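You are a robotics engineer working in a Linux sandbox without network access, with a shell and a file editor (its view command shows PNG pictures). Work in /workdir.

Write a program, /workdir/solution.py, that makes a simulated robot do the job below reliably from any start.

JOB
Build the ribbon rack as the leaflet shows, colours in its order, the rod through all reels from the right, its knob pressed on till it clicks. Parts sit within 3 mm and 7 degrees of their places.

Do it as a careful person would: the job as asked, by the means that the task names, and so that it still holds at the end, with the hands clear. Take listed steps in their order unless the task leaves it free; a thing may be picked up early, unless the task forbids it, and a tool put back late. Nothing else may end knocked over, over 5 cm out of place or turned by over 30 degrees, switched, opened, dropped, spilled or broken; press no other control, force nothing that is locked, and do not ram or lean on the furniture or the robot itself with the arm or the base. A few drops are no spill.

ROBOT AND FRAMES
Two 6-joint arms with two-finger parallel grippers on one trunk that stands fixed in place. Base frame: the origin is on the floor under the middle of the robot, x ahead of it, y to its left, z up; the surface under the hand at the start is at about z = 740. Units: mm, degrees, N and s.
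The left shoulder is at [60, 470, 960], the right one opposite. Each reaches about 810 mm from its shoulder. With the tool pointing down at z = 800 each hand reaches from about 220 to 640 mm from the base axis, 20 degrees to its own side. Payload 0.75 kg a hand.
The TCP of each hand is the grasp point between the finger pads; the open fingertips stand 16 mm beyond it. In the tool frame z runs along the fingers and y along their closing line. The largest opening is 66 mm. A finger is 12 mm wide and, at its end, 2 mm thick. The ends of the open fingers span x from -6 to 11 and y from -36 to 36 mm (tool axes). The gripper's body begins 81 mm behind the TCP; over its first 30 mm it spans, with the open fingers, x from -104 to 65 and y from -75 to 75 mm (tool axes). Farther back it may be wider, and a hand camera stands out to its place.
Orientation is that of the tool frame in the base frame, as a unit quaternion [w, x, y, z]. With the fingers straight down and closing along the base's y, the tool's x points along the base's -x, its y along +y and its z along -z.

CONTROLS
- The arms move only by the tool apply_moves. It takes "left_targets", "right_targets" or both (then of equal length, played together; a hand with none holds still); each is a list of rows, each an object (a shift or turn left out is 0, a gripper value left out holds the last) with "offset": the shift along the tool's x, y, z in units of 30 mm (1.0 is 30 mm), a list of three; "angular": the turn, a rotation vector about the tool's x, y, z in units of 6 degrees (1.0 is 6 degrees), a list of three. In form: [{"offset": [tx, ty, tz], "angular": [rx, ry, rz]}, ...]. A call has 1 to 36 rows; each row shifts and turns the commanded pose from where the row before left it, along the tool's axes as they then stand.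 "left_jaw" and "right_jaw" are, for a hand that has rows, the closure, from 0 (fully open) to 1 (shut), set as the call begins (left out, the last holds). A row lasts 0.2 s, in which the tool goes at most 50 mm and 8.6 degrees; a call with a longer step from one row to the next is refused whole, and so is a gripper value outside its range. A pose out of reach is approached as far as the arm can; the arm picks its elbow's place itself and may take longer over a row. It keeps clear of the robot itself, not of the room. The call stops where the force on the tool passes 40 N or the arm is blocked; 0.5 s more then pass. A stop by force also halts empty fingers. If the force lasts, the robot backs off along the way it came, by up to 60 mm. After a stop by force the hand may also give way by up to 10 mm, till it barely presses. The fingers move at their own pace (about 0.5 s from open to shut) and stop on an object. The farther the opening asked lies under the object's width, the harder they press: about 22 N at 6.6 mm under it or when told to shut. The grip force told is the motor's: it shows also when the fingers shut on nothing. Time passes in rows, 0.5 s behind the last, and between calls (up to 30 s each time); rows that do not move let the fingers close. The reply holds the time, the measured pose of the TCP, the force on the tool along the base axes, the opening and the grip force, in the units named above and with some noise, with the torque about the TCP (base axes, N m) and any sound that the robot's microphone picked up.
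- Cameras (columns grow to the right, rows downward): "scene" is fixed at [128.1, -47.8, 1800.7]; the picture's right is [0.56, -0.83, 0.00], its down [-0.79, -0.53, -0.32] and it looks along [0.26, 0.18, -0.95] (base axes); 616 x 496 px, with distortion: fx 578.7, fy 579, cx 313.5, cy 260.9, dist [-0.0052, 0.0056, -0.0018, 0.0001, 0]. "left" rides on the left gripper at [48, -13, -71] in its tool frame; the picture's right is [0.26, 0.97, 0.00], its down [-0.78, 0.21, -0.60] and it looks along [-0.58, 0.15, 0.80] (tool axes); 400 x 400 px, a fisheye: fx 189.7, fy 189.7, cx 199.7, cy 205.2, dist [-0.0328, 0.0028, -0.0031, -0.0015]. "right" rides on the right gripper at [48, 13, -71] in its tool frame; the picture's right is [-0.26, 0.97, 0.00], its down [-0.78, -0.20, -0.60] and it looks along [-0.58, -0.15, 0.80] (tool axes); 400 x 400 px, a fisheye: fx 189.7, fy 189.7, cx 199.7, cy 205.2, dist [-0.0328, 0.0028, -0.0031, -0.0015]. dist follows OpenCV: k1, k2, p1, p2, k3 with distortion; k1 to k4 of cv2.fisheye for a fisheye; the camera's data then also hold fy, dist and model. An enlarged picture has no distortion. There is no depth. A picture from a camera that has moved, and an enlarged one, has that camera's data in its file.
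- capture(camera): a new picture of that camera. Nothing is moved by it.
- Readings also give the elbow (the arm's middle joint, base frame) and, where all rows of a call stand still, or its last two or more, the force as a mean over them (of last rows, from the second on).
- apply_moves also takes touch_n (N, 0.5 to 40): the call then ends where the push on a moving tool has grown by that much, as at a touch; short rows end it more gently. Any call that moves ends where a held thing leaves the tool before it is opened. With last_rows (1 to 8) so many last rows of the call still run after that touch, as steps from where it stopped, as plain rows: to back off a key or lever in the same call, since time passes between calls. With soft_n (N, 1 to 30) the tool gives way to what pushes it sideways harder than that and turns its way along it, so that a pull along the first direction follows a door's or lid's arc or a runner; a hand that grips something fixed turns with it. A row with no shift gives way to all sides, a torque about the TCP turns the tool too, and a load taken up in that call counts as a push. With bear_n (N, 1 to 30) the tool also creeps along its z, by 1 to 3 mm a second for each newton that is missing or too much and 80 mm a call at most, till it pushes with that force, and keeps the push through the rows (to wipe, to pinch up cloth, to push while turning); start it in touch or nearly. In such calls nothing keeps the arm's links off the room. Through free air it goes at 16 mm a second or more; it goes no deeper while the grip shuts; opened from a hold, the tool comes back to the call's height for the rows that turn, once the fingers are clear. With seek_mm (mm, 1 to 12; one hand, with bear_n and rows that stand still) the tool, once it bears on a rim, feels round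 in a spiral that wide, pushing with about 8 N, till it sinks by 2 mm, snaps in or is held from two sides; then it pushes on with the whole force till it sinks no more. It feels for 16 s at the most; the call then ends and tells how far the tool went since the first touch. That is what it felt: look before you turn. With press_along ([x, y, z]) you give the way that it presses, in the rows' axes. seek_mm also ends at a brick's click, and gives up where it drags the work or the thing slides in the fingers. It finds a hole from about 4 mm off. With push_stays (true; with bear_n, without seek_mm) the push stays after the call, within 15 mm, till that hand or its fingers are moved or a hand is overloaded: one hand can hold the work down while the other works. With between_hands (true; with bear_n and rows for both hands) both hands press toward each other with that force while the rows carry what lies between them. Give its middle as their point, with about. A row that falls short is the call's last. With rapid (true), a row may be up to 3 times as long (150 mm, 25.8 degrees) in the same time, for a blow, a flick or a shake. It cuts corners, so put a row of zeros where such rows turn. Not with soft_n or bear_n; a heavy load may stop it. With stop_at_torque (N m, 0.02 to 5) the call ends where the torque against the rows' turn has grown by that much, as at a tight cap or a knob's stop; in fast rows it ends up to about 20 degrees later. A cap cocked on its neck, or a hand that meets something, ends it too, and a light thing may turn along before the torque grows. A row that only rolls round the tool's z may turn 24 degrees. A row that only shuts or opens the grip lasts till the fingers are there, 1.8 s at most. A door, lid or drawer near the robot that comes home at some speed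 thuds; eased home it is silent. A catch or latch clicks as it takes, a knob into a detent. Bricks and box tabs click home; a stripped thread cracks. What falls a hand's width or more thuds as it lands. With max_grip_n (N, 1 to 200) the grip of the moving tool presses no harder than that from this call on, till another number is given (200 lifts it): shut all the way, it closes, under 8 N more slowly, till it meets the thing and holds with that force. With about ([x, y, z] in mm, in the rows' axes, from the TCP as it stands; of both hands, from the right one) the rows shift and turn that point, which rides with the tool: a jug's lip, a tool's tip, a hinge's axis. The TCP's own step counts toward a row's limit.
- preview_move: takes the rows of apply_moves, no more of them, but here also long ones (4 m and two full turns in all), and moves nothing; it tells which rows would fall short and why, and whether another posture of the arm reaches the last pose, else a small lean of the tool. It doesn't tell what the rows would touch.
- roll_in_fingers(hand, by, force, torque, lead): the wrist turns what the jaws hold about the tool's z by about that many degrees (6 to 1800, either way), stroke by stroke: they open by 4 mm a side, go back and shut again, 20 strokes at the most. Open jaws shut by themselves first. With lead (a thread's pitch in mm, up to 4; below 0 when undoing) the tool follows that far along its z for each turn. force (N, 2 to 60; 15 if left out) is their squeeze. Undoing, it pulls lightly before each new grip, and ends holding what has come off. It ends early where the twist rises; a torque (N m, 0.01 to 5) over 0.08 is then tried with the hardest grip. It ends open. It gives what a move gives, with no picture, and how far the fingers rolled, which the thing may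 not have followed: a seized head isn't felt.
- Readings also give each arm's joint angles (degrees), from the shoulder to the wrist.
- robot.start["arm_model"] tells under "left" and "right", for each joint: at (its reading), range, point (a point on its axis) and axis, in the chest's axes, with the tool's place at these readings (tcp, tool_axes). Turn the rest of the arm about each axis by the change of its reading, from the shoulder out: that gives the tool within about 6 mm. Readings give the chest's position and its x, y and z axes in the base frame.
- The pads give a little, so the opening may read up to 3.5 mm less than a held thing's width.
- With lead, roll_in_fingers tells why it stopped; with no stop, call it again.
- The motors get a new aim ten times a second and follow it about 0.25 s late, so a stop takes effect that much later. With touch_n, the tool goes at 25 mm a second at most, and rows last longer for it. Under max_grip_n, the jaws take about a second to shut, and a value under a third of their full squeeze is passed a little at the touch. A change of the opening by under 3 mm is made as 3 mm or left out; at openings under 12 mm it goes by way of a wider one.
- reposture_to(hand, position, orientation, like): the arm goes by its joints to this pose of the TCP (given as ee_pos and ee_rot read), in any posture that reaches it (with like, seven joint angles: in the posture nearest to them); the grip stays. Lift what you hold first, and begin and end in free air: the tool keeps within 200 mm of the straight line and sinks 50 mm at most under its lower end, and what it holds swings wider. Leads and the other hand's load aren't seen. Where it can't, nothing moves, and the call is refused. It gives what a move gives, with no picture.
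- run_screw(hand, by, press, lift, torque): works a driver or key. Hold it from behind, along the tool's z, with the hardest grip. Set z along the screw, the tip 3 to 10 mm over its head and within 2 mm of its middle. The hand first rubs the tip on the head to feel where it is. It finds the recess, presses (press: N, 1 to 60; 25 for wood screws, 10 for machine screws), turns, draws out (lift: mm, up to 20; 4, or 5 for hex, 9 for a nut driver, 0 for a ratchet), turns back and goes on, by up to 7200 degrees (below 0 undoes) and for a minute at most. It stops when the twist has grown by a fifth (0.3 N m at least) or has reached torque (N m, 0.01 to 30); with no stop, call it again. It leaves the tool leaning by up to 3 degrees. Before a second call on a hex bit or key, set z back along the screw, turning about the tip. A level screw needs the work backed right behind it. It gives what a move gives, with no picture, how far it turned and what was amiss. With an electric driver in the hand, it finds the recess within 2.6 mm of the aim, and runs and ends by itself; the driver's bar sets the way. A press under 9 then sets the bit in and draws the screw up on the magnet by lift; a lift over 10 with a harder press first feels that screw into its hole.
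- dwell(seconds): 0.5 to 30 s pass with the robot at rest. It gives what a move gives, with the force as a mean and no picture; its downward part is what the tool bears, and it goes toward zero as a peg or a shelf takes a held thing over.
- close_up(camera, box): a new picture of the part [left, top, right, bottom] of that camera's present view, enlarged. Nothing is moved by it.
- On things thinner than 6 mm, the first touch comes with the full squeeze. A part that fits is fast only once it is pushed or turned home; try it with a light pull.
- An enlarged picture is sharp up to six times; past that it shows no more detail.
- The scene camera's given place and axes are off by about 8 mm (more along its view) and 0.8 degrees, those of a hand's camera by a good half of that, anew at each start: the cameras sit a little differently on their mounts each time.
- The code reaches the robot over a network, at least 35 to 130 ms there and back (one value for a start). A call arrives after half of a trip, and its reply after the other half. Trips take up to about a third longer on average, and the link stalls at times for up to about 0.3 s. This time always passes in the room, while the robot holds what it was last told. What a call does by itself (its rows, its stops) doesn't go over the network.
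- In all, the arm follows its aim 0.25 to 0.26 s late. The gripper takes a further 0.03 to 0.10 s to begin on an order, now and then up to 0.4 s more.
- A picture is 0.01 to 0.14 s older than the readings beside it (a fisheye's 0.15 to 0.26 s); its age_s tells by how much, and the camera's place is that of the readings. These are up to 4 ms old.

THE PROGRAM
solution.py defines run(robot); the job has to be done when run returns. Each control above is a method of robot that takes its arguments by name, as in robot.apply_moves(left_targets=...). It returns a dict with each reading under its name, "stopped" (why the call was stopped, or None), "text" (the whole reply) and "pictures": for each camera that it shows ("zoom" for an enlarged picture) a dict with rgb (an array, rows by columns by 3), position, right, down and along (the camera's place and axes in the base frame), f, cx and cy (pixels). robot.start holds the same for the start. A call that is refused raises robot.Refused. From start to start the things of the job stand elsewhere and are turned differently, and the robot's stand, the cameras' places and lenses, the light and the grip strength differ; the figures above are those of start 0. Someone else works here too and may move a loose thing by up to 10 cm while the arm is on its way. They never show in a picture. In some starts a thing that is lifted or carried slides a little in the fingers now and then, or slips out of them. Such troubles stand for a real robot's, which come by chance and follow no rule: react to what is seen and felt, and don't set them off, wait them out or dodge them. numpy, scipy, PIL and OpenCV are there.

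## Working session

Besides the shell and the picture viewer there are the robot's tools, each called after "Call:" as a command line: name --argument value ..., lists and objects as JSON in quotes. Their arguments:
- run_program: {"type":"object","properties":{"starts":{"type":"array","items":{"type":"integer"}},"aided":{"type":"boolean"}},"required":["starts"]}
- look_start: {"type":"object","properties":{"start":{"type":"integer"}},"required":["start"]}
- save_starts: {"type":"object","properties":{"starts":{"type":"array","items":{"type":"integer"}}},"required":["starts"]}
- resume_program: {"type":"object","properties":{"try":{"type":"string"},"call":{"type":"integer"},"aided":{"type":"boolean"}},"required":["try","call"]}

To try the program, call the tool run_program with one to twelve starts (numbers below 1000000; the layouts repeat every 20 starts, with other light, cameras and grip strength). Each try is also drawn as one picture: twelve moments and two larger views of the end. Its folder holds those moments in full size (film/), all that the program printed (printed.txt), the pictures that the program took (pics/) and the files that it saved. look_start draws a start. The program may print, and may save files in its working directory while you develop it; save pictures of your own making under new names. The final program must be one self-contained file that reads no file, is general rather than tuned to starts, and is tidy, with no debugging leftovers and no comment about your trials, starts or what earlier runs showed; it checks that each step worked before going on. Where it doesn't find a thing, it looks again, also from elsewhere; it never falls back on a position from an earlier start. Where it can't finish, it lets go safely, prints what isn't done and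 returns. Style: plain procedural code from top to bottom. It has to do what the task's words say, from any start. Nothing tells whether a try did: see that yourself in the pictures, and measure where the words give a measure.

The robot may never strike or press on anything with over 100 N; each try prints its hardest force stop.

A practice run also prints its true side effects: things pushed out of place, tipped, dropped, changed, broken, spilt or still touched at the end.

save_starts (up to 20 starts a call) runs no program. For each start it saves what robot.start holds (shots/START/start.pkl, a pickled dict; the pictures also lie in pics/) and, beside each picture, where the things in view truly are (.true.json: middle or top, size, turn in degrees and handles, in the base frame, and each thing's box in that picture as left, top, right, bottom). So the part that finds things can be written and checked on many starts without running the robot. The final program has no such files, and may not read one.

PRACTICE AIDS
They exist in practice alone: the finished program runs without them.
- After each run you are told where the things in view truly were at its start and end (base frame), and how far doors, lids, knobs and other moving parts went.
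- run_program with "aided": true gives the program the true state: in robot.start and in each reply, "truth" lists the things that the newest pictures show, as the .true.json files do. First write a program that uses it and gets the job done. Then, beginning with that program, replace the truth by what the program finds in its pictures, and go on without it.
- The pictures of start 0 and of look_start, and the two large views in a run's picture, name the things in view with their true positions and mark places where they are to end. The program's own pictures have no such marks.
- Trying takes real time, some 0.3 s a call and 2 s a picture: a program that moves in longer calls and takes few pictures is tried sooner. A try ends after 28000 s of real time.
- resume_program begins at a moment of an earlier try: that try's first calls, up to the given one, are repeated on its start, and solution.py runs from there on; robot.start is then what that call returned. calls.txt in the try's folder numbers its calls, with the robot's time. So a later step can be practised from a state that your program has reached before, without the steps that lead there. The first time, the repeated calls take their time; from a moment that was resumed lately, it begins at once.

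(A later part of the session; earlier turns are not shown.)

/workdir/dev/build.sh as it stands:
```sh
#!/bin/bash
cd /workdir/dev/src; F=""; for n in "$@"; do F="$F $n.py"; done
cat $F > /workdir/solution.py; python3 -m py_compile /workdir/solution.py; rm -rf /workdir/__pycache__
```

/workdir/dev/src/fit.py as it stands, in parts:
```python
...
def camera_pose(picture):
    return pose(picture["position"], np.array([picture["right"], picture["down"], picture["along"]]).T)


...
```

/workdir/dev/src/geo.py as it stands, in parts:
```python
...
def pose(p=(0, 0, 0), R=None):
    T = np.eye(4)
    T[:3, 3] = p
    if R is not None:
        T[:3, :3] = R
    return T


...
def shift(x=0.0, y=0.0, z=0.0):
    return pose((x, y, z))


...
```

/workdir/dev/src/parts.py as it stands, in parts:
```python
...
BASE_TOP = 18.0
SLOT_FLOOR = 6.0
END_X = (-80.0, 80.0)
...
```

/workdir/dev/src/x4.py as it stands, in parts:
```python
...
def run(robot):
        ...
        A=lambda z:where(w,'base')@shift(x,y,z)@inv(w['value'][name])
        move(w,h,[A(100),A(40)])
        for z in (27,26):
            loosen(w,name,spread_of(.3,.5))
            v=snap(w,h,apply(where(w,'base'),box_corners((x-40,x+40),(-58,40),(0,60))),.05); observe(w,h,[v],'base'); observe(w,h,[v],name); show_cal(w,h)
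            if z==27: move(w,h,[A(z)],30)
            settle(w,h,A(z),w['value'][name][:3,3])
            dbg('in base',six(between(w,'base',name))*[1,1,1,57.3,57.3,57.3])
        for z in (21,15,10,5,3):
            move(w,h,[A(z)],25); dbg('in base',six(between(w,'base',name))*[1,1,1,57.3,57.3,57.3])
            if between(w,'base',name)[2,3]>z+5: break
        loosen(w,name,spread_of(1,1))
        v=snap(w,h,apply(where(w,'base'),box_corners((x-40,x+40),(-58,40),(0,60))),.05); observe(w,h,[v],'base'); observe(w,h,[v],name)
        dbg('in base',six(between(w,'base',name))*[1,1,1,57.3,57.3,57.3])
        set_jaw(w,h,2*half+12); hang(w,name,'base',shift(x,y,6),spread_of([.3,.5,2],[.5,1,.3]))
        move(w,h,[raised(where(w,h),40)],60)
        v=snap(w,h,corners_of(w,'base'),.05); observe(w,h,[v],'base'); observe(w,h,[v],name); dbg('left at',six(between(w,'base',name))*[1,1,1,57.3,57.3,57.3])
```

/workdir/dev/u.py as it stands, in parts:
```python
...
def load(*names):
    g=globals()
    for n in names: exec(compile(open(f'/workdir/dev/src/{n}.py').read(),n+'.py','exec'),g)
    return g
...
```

View /workdir/runs/008_start17/film.png

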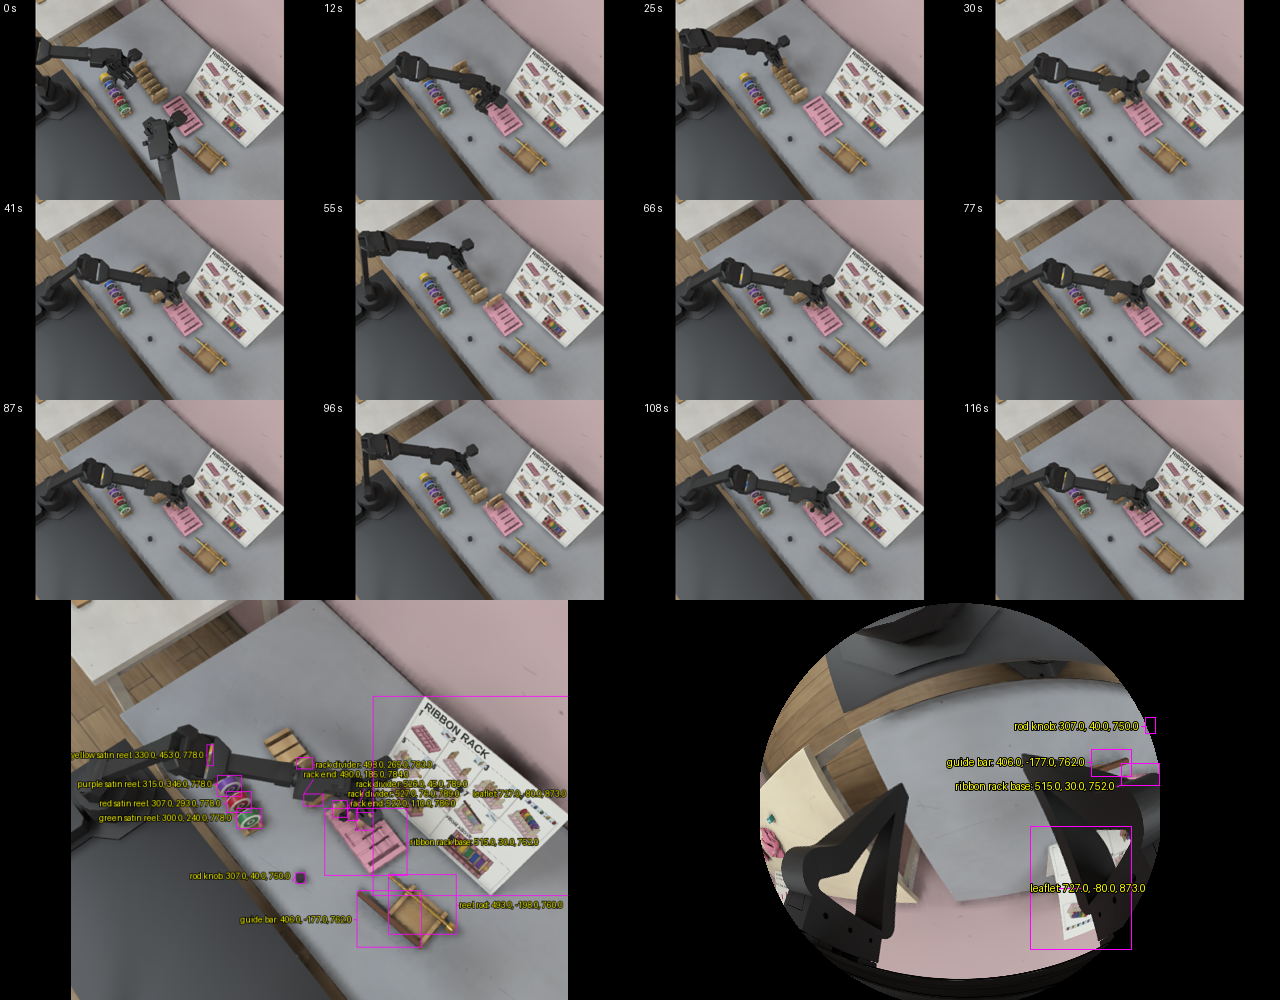

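```bash
cd /workdir; python3 - <<'E'
import pickle,numpy as np
s=pickle.load(open('shots/17/start.pkl','rb'))
for c,p in s['pictures'].items():
    R=np.array([p['right'],p['down'],p['along']]).T; print(c,np.abs(R.T@R-np.eye(3)).max(),p['position'])
E
python3 - <<'E'
import re
p='/workdir/dev/src/fit.py'; s=open(p).read()
s=s.replace('''    return pose(picture["position"], np.array([picture["right"], picture["down"], picture["along"]]).T)''','''    U, _, V = np.linalg.svd(np.array([picture["right"], picture["down"], picture["along"]]).T)
    return pose(picture["position"], U @ V)''')
open(p,'w').write(s)
p='/workdir/dev/src/parts.py'; s=open(p).read()
s=s.replace('SLOT_FLOOR = 6.0','SLOT_FLOOR = 8.0')
open(p,'w').write(s)
p='/workdir/dev/src/x4.py'; s=open(p).read()
s=s.replace("for z in (21,15,10,5,3):","for z in (21,15,10,7,5):").replace("shift(x,y,6)","shift(x,y,8)")
open(p,'w').write(s)
E
dev/build.sh geo shape parts fit belief move x4 debug; cat dev/mont.py; ls runs/008_start17/ | head -40
```

```text
scene 2.6720000000035604e-05 [  86.9 -301.6 2081.3]
right 6.730000000000188e-05 [ 229.9  -66.2 1140.6]
left 9.06400000000307e-05 [ 287.9  238.  1079.1]
import sys
from PIL import Image
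def mont(files,cols,out='/workdir/dev/v.png',scale=1.0):
    ims=[Image.open(f).convert('RGB') if isinstance(f,str) else Image.fromarray(f) for f in files]
    ims=[i.resize((int(i.width*scale),int(i.height*scale)),Image.LANCZOS) if scale!=1 else i for i in ims]
    w=max(i.width for i in ims);h=max(i.height for i in ims)
    rows=(len(ims)+cols-1)//cols
    W=Image.new('RGB',(w*cols,h*rows))
    for k,i in enumerate(ims): W.paste(i,((k%cols)*w,(k//cols)*h))
    W.save(out)
if __name__=='__main__':
    mont(sys.argv[3:],int(sys.argv[1]),scale=float(sys.argv[2]))
calls.pkl
calls.txt
film
film.png
log.txt
ov_0003_l_0.jpg
ov_0005_l_1.jpg
ov_0007_l_2.jpg
ov_0009_l_3.jpg
ov_0011_l_4.jpg
ov_0016_l_5.jpg
ov_0020_l_6.jpg
ov_0022_l_0.jpg
ov_0024_l_1.jpg
ov_0042_l_2.jpg
ov_0045_l_3.jpg
ov_0047_l_4.jpg
ov_0049_l_5.jpg
ov_0053_l_6.jpg
ov_0055_l_0.jpg
ov_0069_l_1.jpg
ov_0083_l_2.jpg
ov_0086_l_3.jpg
ov_0088_l_4.jpg
ov_0090_l_5.jpg
ov_0094_l_6.jpg
ov_0096_l_0.jpg
ov_0098_l_1.jpg
ov_0104_l_2.jpg
ov_0107_l_3.jpg
pics
printed.txt
solution.py
```

Call:
run_program --starts '[15,17]' --aided true

```text
start 15: the program ran to its end; ended at 124 s after 107 calls; force stops 0; side effects: none; picture: runs/009_start15/film.png
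truly, at the start (base frame, mm): ribbon rack base middle [483.0, 27.0, 752.0], turned -72.0 degrees; rack end middle [505.0, 450.0, 784.0], turned -82.0 degrees; rack divider middle [510.0, 411.0, 783.0], turned -82.0 degrees; rack divider middle [516.0, 371.0, 783.0], turned -82.0 degrees; rack divider middle [522.0, 332.0, 783.0], turned -82.0 degrees; rack divider middle [527.0, 292.0, 783.0], turned -82.0 degrees; rack end middle [533.0, 252.0, 784.0], turned -82.0 degrees; red satin reel middle [305.0, 319.0, 778.0], turned 74.0 degrees; yellow satin reel middle [350.0, 475.0, 778.0], turned 74.0 degrees; green satin reel middle [291.0, 267.0, 778.0], turned 74.0 degrees; blue satin reel middle [335.0, 423.0, 778.0], turned 74.0 degrees; purple satin reel middle [320.0, 371.0, 778.0], turned 74.0 degrees; reel rod middle [334.0, -255.0, 760.0], turned 24.0 degrees; guide bar middle [444.0, -233.0, 746.0], turned -87.0 degrees; rod knob middle [342.0, 41.0, 750.0], turned 9.0 degrees; reel cradle middle [320.0, 371.0, 747.0], turned -106.0 degrees
truly, at the end (base frame, mm): ribbon rack base middle [483.0, 27.0, 752.0], turned -72.0 degrees; rack end middle [458.0, 103.0, 786.0], turned -72.0 degrees; rack divider middle [481.0, 75.0, 789.0], turned -72.0 degrees; rack divider middle [488.0, 45.0, 785.0], turned -72.0 degrees; rack divider middle [521.0, 332.0, 783.0], turned -82.0 degrees; rack divider middle [527.0, 292.0, 783.0], turned -82.0 degrees; rack end middle [533.0, 252.0, 784.0], turned -82.0 degrees; red satin reel middle [305.0, 319.0, 778.0], turned 74.0 degrees; yellow satin reel middle [350.0, 475.0, 778.0], turned 74.0 degrees; green satin reel middle [291.0, 267.0, 778.0], turned 74.0 degrees; blue satin reel middle [335.0, 423.0, 778.0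], turned 74.0 degrees; purple satin reel middle [320.0, 371.0, 778.0], turned 74.0 degrees; reel rod middle [334.0, -255.0, 760.0], turned 24.0 degrees; guide bar middle [444.0, -233.0, 746.0], turned -87.0 degrees; rod knob middle [342.0, 41.0, 750.0], turned 9.0 degrees; leaflet middle [719.0, 42.0, 873.0], turned -82.0 degrees

start 17: the program ran to its end; ended at 118 s after 111 calls; force stops 0; side effects: none; picture: runs/009_start17/film.png
truly, at the start (base frame, mm): ribbon rack base middle [515.0, 30.0, 752.0], turned -95.0 degrees; rack end middle [510.0, 385.0, 784.0], turned -96.0 degrees; rack divider middle [506.0, 345.0, 783.0], turned -96.0 degrees; rack divider middle [502.0, 305.0, 783.0], turned -96.0 degrees; rack divider middle [498.0, 265.0, 783.0], turned -96.0 degrees; rack divider middle [494.0, 225.0, 783.0], turned -96.0 degrees; rack end middle [490.0, 185.0, 784.0], turned -96.0 degrees; red satin reel middle [307.0, 293.0, 778.0], turned 82.0 degrees; yellow satin reel middle [330.0, 453.0, 778.0], turned 82.0 degrees; green satin reel middle [300.0, 240.0, 778.0], turned 82.0 degrees; blue satin reel middle [322.0, 400.0, 778.0], turned 82.0 degrees; purple satin reel middle [315.0, 346.0, 778.0], turned 82.0 degrees; reel rod middle [493.0, -198.0, 760.0], turned 7.0 degrees; guide bar middle [406.0, -177.0, 762.0], turned 98.0 degrees; rod knob middle [307.0, 40.0, 750.0], turned -19.0 degrees; reel cradle middle [315.0, 346.0, 747.0], turned -98.0 degrees
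truly, at the end (base frame, mm): ribbon rack base middle [515.0, 30.0, 752.0], turned -95.0 degrees; rack end middle [522.0, 110.0, 786.0], turned -95.0 degrees; rack divider middle [529.0, 76.0, 785.0], turned -95.0 degrees; rack divider middle [525.0, 45.0, 789.0], turned -95.0 degrees; rack divider middle [498.0, 265.0, 783.0], turned -96.0 degrees; rack divider middle [494.0, 225.0, 783.0], turned -96.0 degrees; rack end middle [490.0, 185.0, 784.0], turned -96.0 degrees; red satin reel middle [307.0, 293.0, 778.0], turned 82.0 degrees; yellow satin reel middle [330.0, 453.0, 778.0], turned 82.0 degrees; green satin reel middle [300.0, 240.0, 778.0], turned 82.0 degrees; blue satin reel middle [322.0, 400.0, 778.0], turned 82.0 degrees; purple satin reel middle [315.0, 346.0, 778.0], turned 82.0 degrees; reel rod middle [493.0, -198.0, 760.0], turned 7.0 degrees; guide bar middle [406.0, -177.0, 762.0], turned 98.0 degrees; rod knob middle [307.0, 40.0, 750.0], turned -19.0 degrees; leaflet middle [727.0, -80.0, 873.0], turned -86.0 degrees
```

```bash
cd /workdir; cut -c1-200 runs/009_start15/log.txt | head -90; python3 dev/mont.py 4 0.6 $(ls runs/009_start15/ov_* | head -16)
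```

```text
[3]   match left left n 133 m 0.73 odd 5.6 chg [-5.57  5.58  5.21 -0.16  0.03  0.17] sd [0.07 0.05 0.19 0.12 0.16 0.12] 0.2s
[3] cal left [0. 0. 0. 0. 0. 0.] [ 54.02 -19.38 -76.13] slack [0. 0. 0. 0. 0. 0.]
[4]   move left at [440.4  65.8 876.7] miss [ 1.84  1.18 -1.27] [-0.11  0.04 -0.02] F [-1.3, 3.6, -0.4] w 66.0
[5]   match left base n 842 m 0.69 odd 12.0 chg [-5.24 13.16  1.18  1.97  0.79  5.16] sd [0.12 0.22 0.27 0.26 0.2  0.12] 0.3s
[5] cal left [ 0.18 -0.29  0.34 -2.81 -1.16  4.01] [ 54.03 -19.26 -76.18] slack [ 0.04  0.26 -0.04  0.14  0.05  0.06]
[6]   move left at [443.7  63.  856.4] miss [ 0.33  1.41 -1.  ] [0.2  0.18 0.15] F [-3.1, 3.5, 0.5] w 66.0
[7]   match left base n 832 m 0.71 odd 8.2 chg [-2.14 -1.62 -1.05 -0.52  1.24 -0.01] sd [0.13 0.16 0.23 0.22 0.15 0.09] 0.3s
[7] cal left [ 0.47 -0.43  0.67 -3.21 -2.13  5.34] [ 54.14 -19.34 -76.04] slack [ 0.12  0.06  0.14 -0.04 -0.33  0.07]
[8]   move left at [443.6  64.8 835.1] miss [ 0.94 -0.    0.32] [-0.46 -0.19  0.01] F [3.9, -2.8, -1.3] w 66.0
[9]   match left base n 864 m 0.68 odd 8.3 chg [-0.76 -2.05 -2.54 -0.57  0.54 -0.22] sd [0.15 0.11 0.18 0.18 0.12 0.09] 0.2s
[9] cal left [ 0.71 -0.52  0.72 -3.61 -2.41  6.56] [ 54.08 -19.44 -76.04] slack [-0.13  0.15 -0.64 -0.23 -0.19  0.06]
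[10]   move left at [504.8 452.2 868.7] miss [-0.37 -2.22 -0.27] [ 0.27 -0.28 -0.29] F [-0.4, -0.2, 1.5] w 24.8
[11]   match left stand n 166 m 0.60 odd 7.7 chg [ 6.63  3.75  0.25  0.42 -0.32  0.44] sd [0.12 0.14 0.42 0.21 0.28 0.1 ] 0.2s
[11]   match left end 0 n 253 m 0.62 odd 2.4 chg [ 0.01  0.04  0.24 -0.32  0.42  0.06] sd [0.12 0.19 0.33 0.13 0.11 0.09] 0.0s
[11] cal left [ 0.95 -0.7   1.02 -3.64 -2.43  7.1 ] [ 54.1  -19.36 -76.08] slack [ 0.13  0.56 -0.26 -0.02  0.07  0.05]
[12]   move left at [506.6 448.2 823.9] miss [-0.37 -2.   -0.44] [-0.03 -0.28 -0.17] F [0.5, 0.0, 1.4] w 24.8
[13]   settle left True 1 from [-0.37 -2.   -0.44] [-0.03 -0.28 -0.17] to [-0.06 -0.89  0.17] [-0.02 -0.29 -0.17]
[14]   match left stand n 145 m 0.60 odd 5.9 chg [ 0.75  0.35  0.84  0.35  0.05 -0.1 ] sd [0.08 0.14 0.33 0.14 0.21 0.08] 0.2s
[14]   match left end 0 n 272 m 0.60 odd 3.0 chg [-0.11  0.2   0.39 -0.11  0.12 -0.13] sd [0.11 0.17 0.16 0.1  0.09 0.07] 0.0s
[14]   match left left n 155 m 0.76 odd 1.0 chg [-0.04  0.02 -0.06  0.12  0.08 -0.01] sd [0.1  0.05 0.23 0.09 0.11 0.1 ] 0.0s
[15] grip 8.2 32.6
[16]   move left at [505.6 446.6 846.1] miss [0.45 0.74 0.93] [0.18 0.06 0.3 ] F [0.9, -0.3, -2.9] w 8.2
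[17]   move left at [505.2 445.1 915.8] miss [0.41 1.5  0.32] [ 0.16 -0.09  0.26] F [0.4, 0.1, -2.2] w 8.2
[18]   match left end 0 n 234 m 0.64 odd 1.5 chg [-0.42 -0.22 -0.96 -0.8  -1.01 -0.1 ] sd [0.08 0.13 0.27 0.12 0.08 0.09] 0.2s
[18] inhand [ 1.06  0.59  0.56 -0.26 -1.12 -0.2 ]
[19]   move left at [458.9 101.4 857.1] miss [ 0.43 -0.67 -0.17] [-0.14  0.06 -0.45] F [-0.1, -0.8, 0.1] w 8.2
[20]   match left base n 248 m 0.63 odd 5.6 chg [ 2.19  1.84  1.39  0.15 -0.36  0.  ] sd [0.09 0.16 0.31 0.18 0.24 0.08] 0.3s
[20]   match left end 0 n 222 m 0.60 odd 0.3 chg [-0.16  0.05 -0.11 -0.03  0.1  -0.05] sd [0.07 0.11 0.23 0.1  0.07 0.09] 0.1s
[20] cal left [ 1.07 -0.59  0.89 -3.92 -2.33  7.61] [ 54.2  -19.44 -76.  ] slack [ 0.95  0.83  0.24 -0.17  0.05  0.1 ]
[21]   move left at [459.9 101.5 843.2] miss [ 0.49 -0.97  0.81] [-0.27 -0.08 -0.09] F [0.8, -0.6, 0.9] w 8.2
[22]   settle left True 1 from [ 0.57 -1.28  0.81] [-0.27 -0.08 -0.09] to [-0.47  0.14  0.65] [-0.05 -0.02 -0.05]
[22] in base [-79.73   0.4   26.35  -0.     0.05   0.05]
[23]   match left base n 247 m 0.62 odd 2.0 chg [ 0.56  0.08  0.1  -0.01 -0.06 -0.1 ] sd [0.08 0.14 0.27 0.15 0.22 0.07] 0.0s
[23]   match left end 0 n 228 m 0.63 odd 0.1 chg [-0.06 -0.04 -0.06 -0.04  0.02 -0.  ] sd [0.07 0.12 0.23 0.11 0.08 0.09] 0.2s
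[23] cal left [ 1.09 -0.58  0.88 -3.93 -2.32  7.67] [ 54.21 -19.44 -76.  ] slack [ 0.95  1.04  0.19 -0.21  0.04  0.06]
[23]   settle left True 0 from [-0.13 -0.3  -0.28] [-0.12 -0.08 -0.11] to [-0.13 -0.3  -0.28] [-0.12 -0.08 -0.11]
[23] in base [-80.24   0.22  26.28  -0.04   0.13   0.11]
[24]   move left at [460.4 101.  838.3] miss [ 0.16 -0.42 -0.22] [-0.14 -0.07 -0.05] F [0.4, -0.4, 1.6] w 8.2
[24] in base [-80.63  -0.06  21.22  -0.03   0.15   0.05]
[25]   move left at [460.3 101.3 832.2] miss [ 0.21 -0.69 -0.16] [-0.06  0.07 -0.09] F [0.5, -0.1, 0.8] w 8.2
[25] in base [-80.76   0.1   15.16   0.08   0.03   0.09]
[26]   move left at [460.3 101.1 827.4] miss [ 0.2  -0.53 -0.3 ] [-0.16 -0.06 -0.03] F [0.2, 0.4, 1.6] w 8.2
[26] in base [-80.76  -0.05  10.31  -0.01   0.17   0.03]
[27]   move left at [460.2 101.1 824.4] miss [ 0.28 -0.53 -0.35] [-0.03 -0.03 -0.15] F [0.5, -0.4, 2.8] w 8.2
[27] in base [-80.64  -0.13   7.35  -0.02   0.04   0.15]
[28]   move left at [460.3 101.  824.4] miss [ 0.17 -0.47 -2.31] [-0.17  0.04 -0.16] F [-1.5, 1.5, 3.8] w 8.2
[28] in base [-80.67   0.08   7.31   0.09   0.15   0.16]
[29]   match left base n 246 m 0.62 odd 0.5 chg [-0.22  0.01  0.14  0.06  0.04  0.03] sd [0.08 0.13 0.26 0.14 0.21 0.07] 0.0s
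[29]   match left end 0 n 170 m 0.60 odd 0.2 chg [-0.05  0.3   0.12  0.19  0.11 -0.19] sd [0.2  0.34 0.25 0.23 0.16 0.13] 0.2s
[29] in base [-80.53   0.39   7.26   0.24   0.22  -0.04]
[31]   move left at [460.8 101.1 860.9] miss [-0.96  0.11  0.44] [-0.13 -0.02  0.17] F [0.4, -0.3, -1.5] w 21.1
[32]   match left base n 711 m 0.69 odd 2.5 chg [-0.04  0.41 -0.68  0.    0.25  0.14] sd [0.1  0.13 0.19 0.15 0.13 0.07] 0.2s
[32]   match left end 0 n 241 m 0.55 odd 1.4 chg [-0.18  0.42  0.1   0.38  0.19 -0.12] sd [0.2  0.35 0.39 0.22 0.16 0.12] 0.0s
[32] left at [-80.12   0.32   8.1    0.33   0.18  -0.09]
[33]   move left at [511.7 408.7 863.1] miss [ 0.12 -1.77  1.39] [-0.31 -0.14 -0.48] F [0.2, 0.3, 2.6] w 21.1
[34]   match left stand n 338 m 0.62 odd 2.2 chg [-0.25  0.54 -1.    0.2   0.3   0.08] sd [0.06 0.11 0.25 0.17 0.17 0.07] 0.3s
[34]   match left divider 0 n 136 m 0.70 odd 0.4 chg [-0.03  0.34 -0.07  0.01 -0.1   0.07] sd [0.14 0.33 0.27 0.21 0.12 0.11] 0.0s
[34] cal left [ 1.09 -0.59  0.86 -4.   -2.31  7.57] [ 54.18 -19.42 -76.04] slack [-0.07  0.28 -0.61  0.19  0.15 -0.01]
[35]   move left at [512.2 407.9 819.5] miss [-0.12 -0.95 -0.11] [-0.15  0.25 -0.35] F [1.3, -0.2, 0.5] w 21.1
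[35]   settle left True 0 from [-0.12 -0.95 -0.11] [-0.15  0.25 -0.35] to [-0.12 -0.95 -0.11] [-0.15  0.25 -0.35]
[36]   match left stand n 223 m 0.60 odd 4.0 chg [ 0.25  0.54  0.83  0.19 -0.01 -0.12] sd [0.06 0.12 0.24 0.13 0.14 0.07] 0.2s
[36]   match left divider 0 n 132 m 0.68 odd 1.6 chg [-0.2   0.37 -0.18  0.    0.15 -0.01] sd [0.12 0.31 0.19 0.18 0.09 0.09] 0.0s
[36]   match left left n 143 m 0.78 odd 11.3 chg [-0.15  0.18  0.19  0.31  0.13  0.26] sd [0.09 0.04 0.21 0.07 0.1  0.09] 0.0s
[37] grip 2.7 33.1
[38]   move left at [511.7 406.9 843.1] miss [-0.13  0.32  0.28] [-0.12  0.09  0.04] F [-0.1, 0.4, -2.5] w 2.7
[39]   move left at [512.1 407.1 911.3] miss [-0.39 -0.27  1.77] [-0.1  -0.01 -0.  ] F [-0.7, -0.7, -2.5] w 2.7
[40]   match left divider 0 n 132 m 0.54 odd 2.1 chg [-0.42 -0.53 -1.12 -1.17 -0.35 -0.19] sd [0.09 0.28 0.55 0.43 0.1  0.1 ] 0.2s
[40] inhand [-0.13  0.38  0.02 -1.01 -0.16  0.07]
[41]   move left at [477.9  72.1 853.2] miss [ 1.34 -0.68  0.23] [-0.41 -0.09 -0.03] F [-0.9, -1.4, 1.7] w 2.7
[42]   match left base n 319 m 0.61 odd 3.6 chg [ 1.71  0.82  0.62 -0.04 -0.3  -0.06] sd [0.08 0.13 0.24 0.18 0.21 0.08] 0.2s
[42]   match left divider 0 n 128 m 0.64 odd 1.1 chg [ 0.02  0.2  -0.63 -0.26 -0.14 -0.2 ] sd [0.09 0.26 0.54 0.41 0.11 0.12] 0.0s
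[42] cal left [ 1.1  -0.5   0.75 -4.09 -2.23  7.68] [ 54.29 -19.8  -76.08] slack [ 0.75  0.81 -0.   -0.19  0.    0.05]
[43]   move left at [478.5  71.6 839.8] miss [ 0.79 -0.84  1.14] [-0.29 -0.08 -0.09] F [0.1, -0.2, 1.3] w 2.7
[55]   settle left False 12 from [ 0.88 -1.16  1.14] [-0.29 -0.08 -0.09] to [-0.6   1.34 -0.48] [ 0.26  0.28 -0.1 ]
[55] in base [-45.04  10.16  27.48   0.18  -0.34   0.1 ]
[56]   match left base n 310 m 0.62 odd 1.3 chg [ 0.44  0.11  0.44 -0.04 -0.18 -0.1 ] sd [0.08 0.12 0.22 0.16 0.18 0.08] 0.2s
[56]   match left divider 0 n 129 m 0.68 odd 0.3 chg [-0.09  0.08 -0.31 -0.06  0.03  0.08] sd [0.1  0.27 0.54 0.42 0.12 0.13] 0.0s
[56] cal left [ 1.1  -0.48  0.72 -4.09 -2.21  7.72] [ 54.3  -19.8  -76.08] slack [ 0.81  0.73  0.16 -0.28 -0.02  0.03]
[57]   settle left True 1 from [-0.38  0.95 -0.9 ] [ 0.09  0.19 -0.25] to [0.01 0.56 0.23] [-0.12  0.13 -0.29]
[57] in base [-45.97   9.82  25.77   0.16   0.08   0.29]
[58]   move left at [478.7  71.  834.1] miss [ 0.46 -0.19  1.2 ] [ 0.   -0.17  0.13] F [-0.1, -1.4, 0.8] w 2.7
[58] in base [-46.88   9.45  19.8   -0.16   0.05  -0.13]
[59]   move left at [479.6  70.6 829.8] miss [-0.42  0.23 -0.51] [0.04 0.08 0.22] F [0.9, -0.3, 6.2] w 2.7
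[59] in base [-46.07  10.4   15.52   0.06  -0.06  -0.22]
[60]   move left at [480.7  71.5 829.2] miss [-1.58 -0.7  -4.97] [ 0.05  0.31 -0.14] F [-1.0, 2.8, 7.9] w 2.7
[60] in base [-46.54  12.02  14.99   0.28  -0.14   0.14]
[61]   move left at [482.4  71.7 828. ] miss [-3.37 -0.93 -6.78] [ 0.11  0.56 -0.12] F [1.2, 1.1, 8.0] w 2.7
[61] in base [-46.06  14.03  13.8    0.5   -0.28   0.12]
[62]   match left base n 290 m 0.62 odd 0.5 chg [ 0.3   0.09  0.1  -0.01 -0.03  0.  ] sd [0.08 0.12 0.2  0.15 0.17 0.07] 0.0s
[62]   match left divider 0 n 98 m 0.61 odd 7.1 chg [-1.34 -1.54  0.42 -1.26  1.24 -0.53] sd [0.22 0.7  0.73 0.72 0.22 0.21] 0.2s
```

View /workdir/dev/v.png

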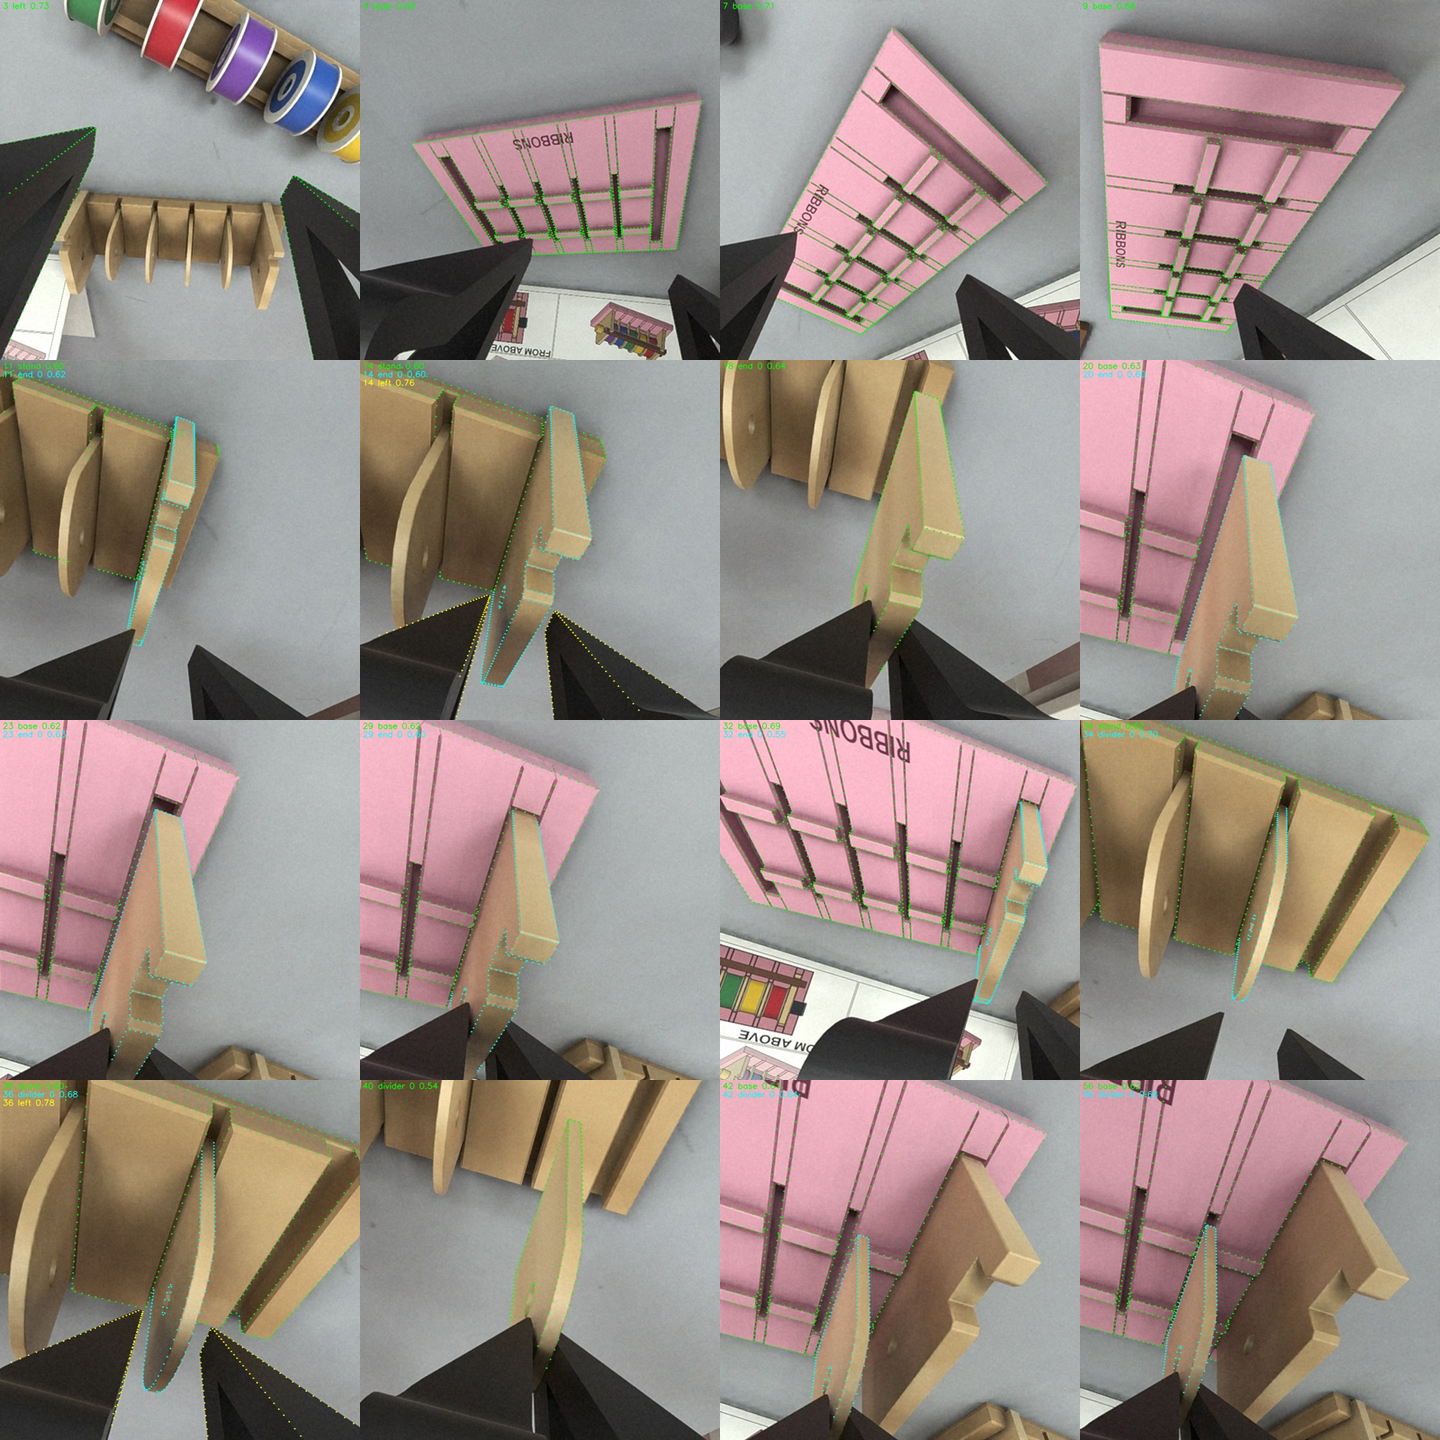

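```bash
cd /workdir; cut -c1-200 runs/009_start15/log.txt | tail -n +91; grep -v match runs/009_start17/log.txt | cut -c1-200 | tail -50;  python3 dev/mont.py 3 1.3 runs/009_start15/pics/062_zoom.png runs/009_start15/pics/065_zoom.png runs/009_start15/pics/107_zoom.png runs/009_start17/pics/111_zoom.png runs/009_start17/pics/108_zoom.png runs/008_start17/pics/107_zoom.png
```

```text
[62] in base [-47.63  12.44  14.13  -0.74   0.98  -0.41]
[64]   move left at [479.2  72.3 860.3] miss [0.32 0.25 0.05] [ 0.16  0.   -0.09] F [-0.2, 0.0, -1.6] w 15.8
[65]   match left base n 692 m 0.68 odd 3.0 chg [ 0.16  0.37 -0.7   0.07  0.23  0.11] sd [0.09 0.13 0.21 0.17 0.14 0.08] 0.0s
[65]   match left divider 0 n 129 m 0.59 odd 14.4 chg [ 0.03  0.61  6.08 -0.93  0.67  0.23] sd [0.19 0.49 0.84 0.49 0.21 0.18] 0.2s
[65] left at [-46.47  10.54  13.95  -0.84   0.63   0.2 ]
[66]   move left at [517.9 369.  865. ] miss [ 0.11 -1.94 -0.52] [-0.25 -0.12 -0.65] F [0.2, -1.2, 0.9] w 19.7
[67]   match left stand n 367 m 0.67 odd 2.5 chg [-0.58  0.21 -0.63  0.21  0.38 -0.04] sd [0.06 0.08 0.18 0.17 0.14 0.06] 0.2s
[67]   match left divider 1 n 137 m 0.69 odd 0.5 chg [-0.03  0.39 -0.06  0.01 -0.14  0.01] sd [0.14 0.33 0.26 0.21 0.12 0.11] 0.0s
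[67] cal left [ 1.11 -0.48  0.69 -4.14 -2.2   7.68] [ 54.29 -19.78 -76.1 ] slack [-0.16  0.24 -0.44  0.22  0.15 -0.1 ]
[68]   move left at [517.7 368.5 818.4] miss [ 0.61 -1.25  0.98] [-0.05  0.17 -0.22] F [1.5, 0.5, 1.7] w 19.7
[71]   settle left True 3 from [ 0.61 -1.25  0.98] [-0.05  0.17 -0.22] to [0.3  0.38 0.4 ] [-0.1   0.16  0.02]
[72]   match left stand n 250 m 0.66 odd 1.3 chg [ 0.    0.25  0.54  0.07 -0.14 -0.05] sd [0.06 0.09 0.17 0.13 0.12 0.07] 0.2s
[72]   match left divider 1 n 132 m 0.68 odd 2.1 chg [-0.26  0.31 -0.24  0.    0.17  0.03] sd [0.12 0.29 0.19 0.18 0.09 0.09] 0.0s
[72]   match left left n 141 m 0.82 odd 1.3 chg [-0.06  0.02  0.01  0.1   0.06 -0.06] sd [0.09 0.04 0.2  0.07 0.09 0.08] 0.0s
[73] grip 2.7 32.6
[74]   move left at [517.6 365.5 842.5] miss [0.25 0.7  1.64] [-0.1  -0.25  0.16] F [-0.4, -1.0, -2.2] w 2.7
[75]   move left at [517.8 365.6 910.9] miss [-0.23 -0.14  1.6 ] [-0.12  0.04  0.03] F [1.1, -0.2, -1.9] w 2.7
[76]   match left divider 1 n 131 m 0.49 odd 2.1 chg [ 0.69 -0.32 -1.03 -1.37 -0.12 -0.18] sd [0.09 0.32 0.6  0.46 0.11 0.11] 0.2s
[76] inhand [-0.45  0.6  -0.72 -1.35  0.02 -0.04]
[77]   move left at [488.9  40.9 851.2] miss [-0.14  0.21  2.87] [-0.59  0.11 -0.15] F [-1.1, 2.0, 1.4] w 2.7
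[78]   match left base n 348 m 0.63 odd 4.1 chg [ 1.94  0.76  0.39 -0.01 -0.18 -0.05] sd [0.08 0.11 0.18 0.17 0.18 0.08] 0.2s
[78]   match left divider 1 n 129 m 0.64 odd 0.7 chg [ 0.1   0.24 -0.1   0.39 -0.1   0.09] sd [0.09 0.28 0.57 0.43 0.11 0.13] 0.0s
[78] cal left [ 1.11 -0.36  0.49 -4.16 -2.08  7.67] [ 54.36 -19.81 -76.09] slack [ 0.61  1.11 -0.01 -0.14  0.01  0.03]
[79]   move left at [489.2  41.3 838.5] miss [ 0.31 -0.54  2.72] [-0.2  -0.24  0.08] F [0.8, -1.3, 0.8] w 2.7
[87]   settle left True 8 from [ 0.57 -0.75  2.72] [-0.2  -0.24  0.08] to [ 0.26 -0.25  0.45] [ 0.15 -0.27 -0.33]
[87] in base [-15.81   9.83  26.55  -0.3   -0.06   0.33]
[88]   match left base n 347 m 0.64 odd 1.7 chg [ 0.52  0.07  0.55 -0.09 -0.05 -0.02] sd [0.08 0.1  0.16 0.16 0.16 0.07] 0.2s
[88]   match left divider 1 n 129 m 0.67 odd 0.5 chg [ 0.11  0.08 -0.36 -0.03 -0.14 -0.04] sd [0.1  0.27 0.56 0.43 0.12 0.13] 0.0s
[88] cal left [ 1.11 -0.33  0.45 -4.15 -2.07  7.66] [ 54.36 -19.8  -76.1 ] slack [ 0.74  1.18  0.34 -0.16 -0.05  0.03]
[98]   settle left True 10 from [ 0.39 -0.6   0.28] [ 0.21 -0.2  -0.31] to [0.46 0.31 0.48] [ 0.18 -0.22  0.05]
[98] in base [-15.34   9.47  25.52  -0.27  -0.11  -0.05]
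[99]   move left at [489.7  41.6 831.4] miss [-0.17 -1.12  4.13] [-0.26 -0.31 -0.1 ] F [-3.7, 3.6, 0.3] w 2.7
[99] in base [-16.89  10.27  16.87  -0.22   0.34   0.1 ]
[100]   move left at [490.4  41.2 830.1] miss [-0.96 -0.64 -0.55] [-0.08  0.08 -0.33] F [3.5, -5.2, -0.2] w 2.7
[100] in base [-15.88  11.22  15.55   0.1    0.05   0.33]
[101]   move left at [490.1  41.1 822.3] miss [-0.64 -0.61  2.26] [-0.41 -0.13 -0.18] F [0.3, 1.8, 1.2] w 2.7
[101] in base [-16.37  10.8    7.75   0.     0.43   0.18]
[102]   move left at [490.4  40.2 821.2] miss [-0.97  0.38  0.36] [-0.05 -0.15 -0.14] F [0.5, 1.1, -1.2] w 2.7
[102] in base [-14.95  10.67   6.64  -0.13   0.1    0.14]
[103]   move left at [490.5  40.2 821.5] miss [-1.08  0.38 -1.94] [-0.05 -0.15 -0.13] F [1.4, -0.6, -0.7] w 2.7
[103] in base [-14.92  10.76   6.94  -0.13   0.1    0.13]
[104]   match left base n 340 m 0.64 odd 1.5 chg [ 0.69  0.09 -0.21 -0.   -0.   -0.02] sd [0.08 0.1  0.15 0.15 0.15 0.07] 0.2s
[104]   match left divider 1 n 80 m 0.66 odd 0.7 chg [-0.    0.49 -0.56 -0.22 -0.01 -0.5 ] sd [0.27 0.76 0.91 0.75 0.28 0.26] 0.0s
[104] in base [-15.57  11.15   6.59  -0.35   0.1   -0.35]
[106]   move left at [491.4  39.5 863.3] miss [-0.78  0.96 -0.85] [ 0.01 -0.08 -0.04] F [3.0, -3.5, -1.1] w 15.8
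[107]   match left base n 644 m 0.63 odd 1.6 chg [0.33 0.31 0.19 0.09 0.1  0.13] sd [0.09 0.15 0.22 0.17 0.15 0.09] 0.0s
[107]   match left divider 1 n 130 m 0.63 odd 0.3 chg [ 0.08  0.19  0.19 -0.03  0.18 -0.09] sd [0.23 0.46 0.71 0.48 0.22 0.19] 0.2s
[107] left at [-15.45  10.15   8.2   -0.03   0.17  -0.07]
[41]   move left at [502.8 346.4 819.5] miss [ 0.84 -0.72  0.01] [ 0.03 -0.1  -0.04] F [0.7, -0.1, 1.8] w 21.3
[43]   settle left True 2 from [ 0.84 -0.72  0.01] [ 0.03 -0.1  -0.04] to [0.73 0.16 0.72] [ 0.04 -0.1  -0.16]
[45] grip 2.9 25.1
[46]   move left at [500.5 345.2 840.4] miss [2.63 0.05 3.  ] [ 0.   -0.24  0.14] F [0.6, -0.4, -3.0] w 2.9
[47]   move left at [499.2 344.7 907.4] miss [1.27 0.53 3.01] [0.11 0.02 0.13] F [0.8, -0.1, -1.6] w 2.9
[48] inhand [-0.09  2.12  0.84  0.61 -0.03 -0.07]
[49]   move left at [523.2  76.2 852.9] miss [ 1.82 -0.17 -0.36] [0.23 0.15 0.2 ] F [0.7, -0.8, 0.7] w 2.9
[50] cal left [ 0.42  0.37 -0.73 -0.53  1.63 -8.56] [ 49.7  -10.59 -75.2 ] slack [-0.26 -0.06 -0.36  0.01 -0.11 -0.06]
[51]   move left at [524.6  77.5 839.8] miss [ 0.11 -1.34 -0.15] [ 0.12 -0.03  0.04] F [-0.6, -0.8, 0.6] w 2.9
[55]   settle left True 4 from [ 0.14 -1.21 -0.15] [ 0.12 -0.03  0.04] to [ 0.36  0.27 -0.13] [ 0.11 -0.03  0.04]
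[55] in base [-46.2    9.67  27.13  -0.02  -0.11  -0.04]
[56] cal left [ 0.42  0.37 -0.73 -0.52  1.62 -8.58] [ 49.69 -10.59 -75.2 ] slack [-0.04 -0.31 -0.12  0.04 -0.07  0.02]
[60]   settle left True 4 from [ 0.74  0.65 -1.03] [ 0.08 -0.21  0.3 ] to [ 0.11  0.1  -0.32] [0.01 0.03 0.16]
[60] in base [-46.4    9.9   26.32   0.03  -0.    -0.16]
[61]   move left at [524.4  76.  833. ] miss [0.31 0.18 0.49] [0.13 0.02 0.06] F [1.2, 0.0, 1.5] w 2.9
[61] in base [-46.15   9.74  20.51   0.03  -0.13  -0.06]
[62]   move left at [524.3  76.3 828.3] miss [ 0.38 -0.01 -0.8 ] [0.24 0.01 0.07] F [0.0, 0.1, 2.5] w 2.9
[62] in base [-46.22   9.66  15.8    0.03  -0.24  -0.07]
[63]   move left at [525.5  76.  824.9] miss [-0.86  0.26 -2.38] [0.25 0.13 0.07] F [-2.2, 1.6, 1.2] w 2.9
[63] in base [-46.06  11.03  12.39   0.15  -0.24  -0.07]
[64]   move left at [524.8  76.7 820.1] miss [-0.16 -0.45 -0.58] [ 0.25  0.02 -0.05] F [1.5, -1.6, 3.8] w 2.9
[64] in base [-46.7   10.16   7.58   0.04  -0.25   0.05]
[65]   move left at [524.9  76.6 820.1] miss [-0.22 -0.37 -2.59] [ 0.13 -0.08 -0.07] F [-5.7, 4.4, 3.5] w 2.9
[65] in base [-46.75  10.11   7.58  -0.07  -0.13   0.07]
[66] in base [-46.4   10.46   7.55  -0.23  -0.2   -0.57]
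[68]   move left at [523.4  76.7 855.3] miss [1.37 0.1  2.56] [ 0.01 -0.29 -0.08] F [0.7, 0.0, -1.8] w 15.9
[69] left at [-46.38  10.05   7.59   0.04  -0.27  -0.07]
[70]   move left at [498.1 305.  864.3] miss [1.42 0.78 0.2 ] [-0.03 -0.02 -0.22] F [-0.4, -0.5, 1.7] w 20.0
[71] cal left [ 0.43  0.39 -0.77 -0.55  1.63 -8.52] [ 49.68 -10.58 -75.22] slack [-0.67  0.03 -0.55  0.1   0.08  0.01]
[72]   move left at [500.  305.1 819.7] miss [-0.16  0.61 -0.3 ] [-0.02  0.18 -0.26] F [0.9, -0.3, 0.9] w 20.0
[72]   settle left True 0 from [-0.16  0.61 -0.3 ] [-0.02  0.18 -0.26] to [-0.16  0.61 -0.3 ] [-0.02  0.18 -0.26]
[74] grip 2.9 24.6
[75]   move left at [498.1 305.7 840.6] miss [ 1.64 -0.25  2.93] [-0.12 -0.46  0.11] F [0.5, 0.9, -3.6] w 2.9
[76]   move left at [496.6 305.5 908.2] miss [1.43 0.19 2.4 ] [0.27 0.1  0.01] F [0.9, 0.0, -2.4] w 2.9
[77] inhand [0.22 0.51 1.5  0.1  3.15 0.9 ]
[78]   move left at [521.9  47.2 851. ] miss [1.76 2.09 0.74] [-0.13  0.21  0.03] F [0.3, -0.1, 1.5] w 2.9
[79] cal left [ 0.42  0.4  -0.76 -0.52  1.62 -8.61] [ 49.76 -10.58 -75.34] slack [-0.4  -0.28 -0.3   0.1  -0.14 -0.04]
[80]   move left at [520.6  48.2 837.5] miss [2.95 1.89 1.19] [-0.13  0.18  0.07] F [0.9, -0.9, 0.8] w 2.9
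[92]   settle left False 12 from [2.76 1.75 1.2 ] [-0.13  0.18  0.07] to [-1.11 -1.26 -0.35] [ 0.36 -0.16 -0.29]
[92] in base [-16.85  11.01  27.35  -0.13  -0.37   0.29]
[93] cal left [ 0.41  0.41 -0.77 -0.52  1.61 -8.65] [ 49.76 -10.58 -75.34] slack [ 0.41 -0.52  0.33  0.28 -0.01  0.15]
[105]   settle left False 12 from [-0.2  -0.43 -0.6 ] [ 0.22 -0.74  0.66] to [ 0.77 -0.82  2.24] [-0.02 -0.12 -0.05]
[105] in base [-16.25   9.16  23.76  -0.12   0.01   0.05]
[106]   move left at [524.7  49.7 835.7] miss [-1.68  1.07 -3.13] [ 0.52  0.65 -0.11] F [-1.4, 1.3, 0.5] w 2.9
[106] in base [-14.09  12.5   24.19   0.69  -0.46   0.11]
[107]   move left at [525.4  49.  835.7] miss [-2.46  1.79 -9.12] [ 0.67  0.88 -0.2 ] F [-3.9, 4.7, 5.5] w 2.9
[107] in base [-13.31  13.59  24.2    0.93  -0.6    0.2 ]
[108] in base [-14.06  13.73  25.02   0.86  -0.96   0.87]
[110]   move left at [523.1  49.3 864.5] miss [1.26 0.13 2.  ] [ 0.11 -0.17 -0.07] F [1.8, -1.5, -1.9] w 15.9
[111] left at [-15.32   9.83   9.6    0.11  -0.14  -0.05]Traceback (most recent call last):
  File "/workdir/dev/mont.py", line 12, in <module>
    mont(sys.argv[3:],int(sys.argv[1]),scale=float(sys.argv[2]))
    ~~~~^^^^^^^^^^^^^^^^^^^^^^^^^^^^^^^^^^^^^^^^^^^^^^^^^^^^^^^^
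  File "/workdir/dev/mont.py", line 4, in mont
    ims=[Image.open(f).convert('RGB') if isinstance(f,str) else Image.fromarray(f) for f in files]
         ~~~~~~~~~~^^^
    fp = builtins.open(filename, "rb")
FileNotFoundError: [Errno 2] No such file or directory: 'runs/009_start15/pics/062_zoom.png'
```

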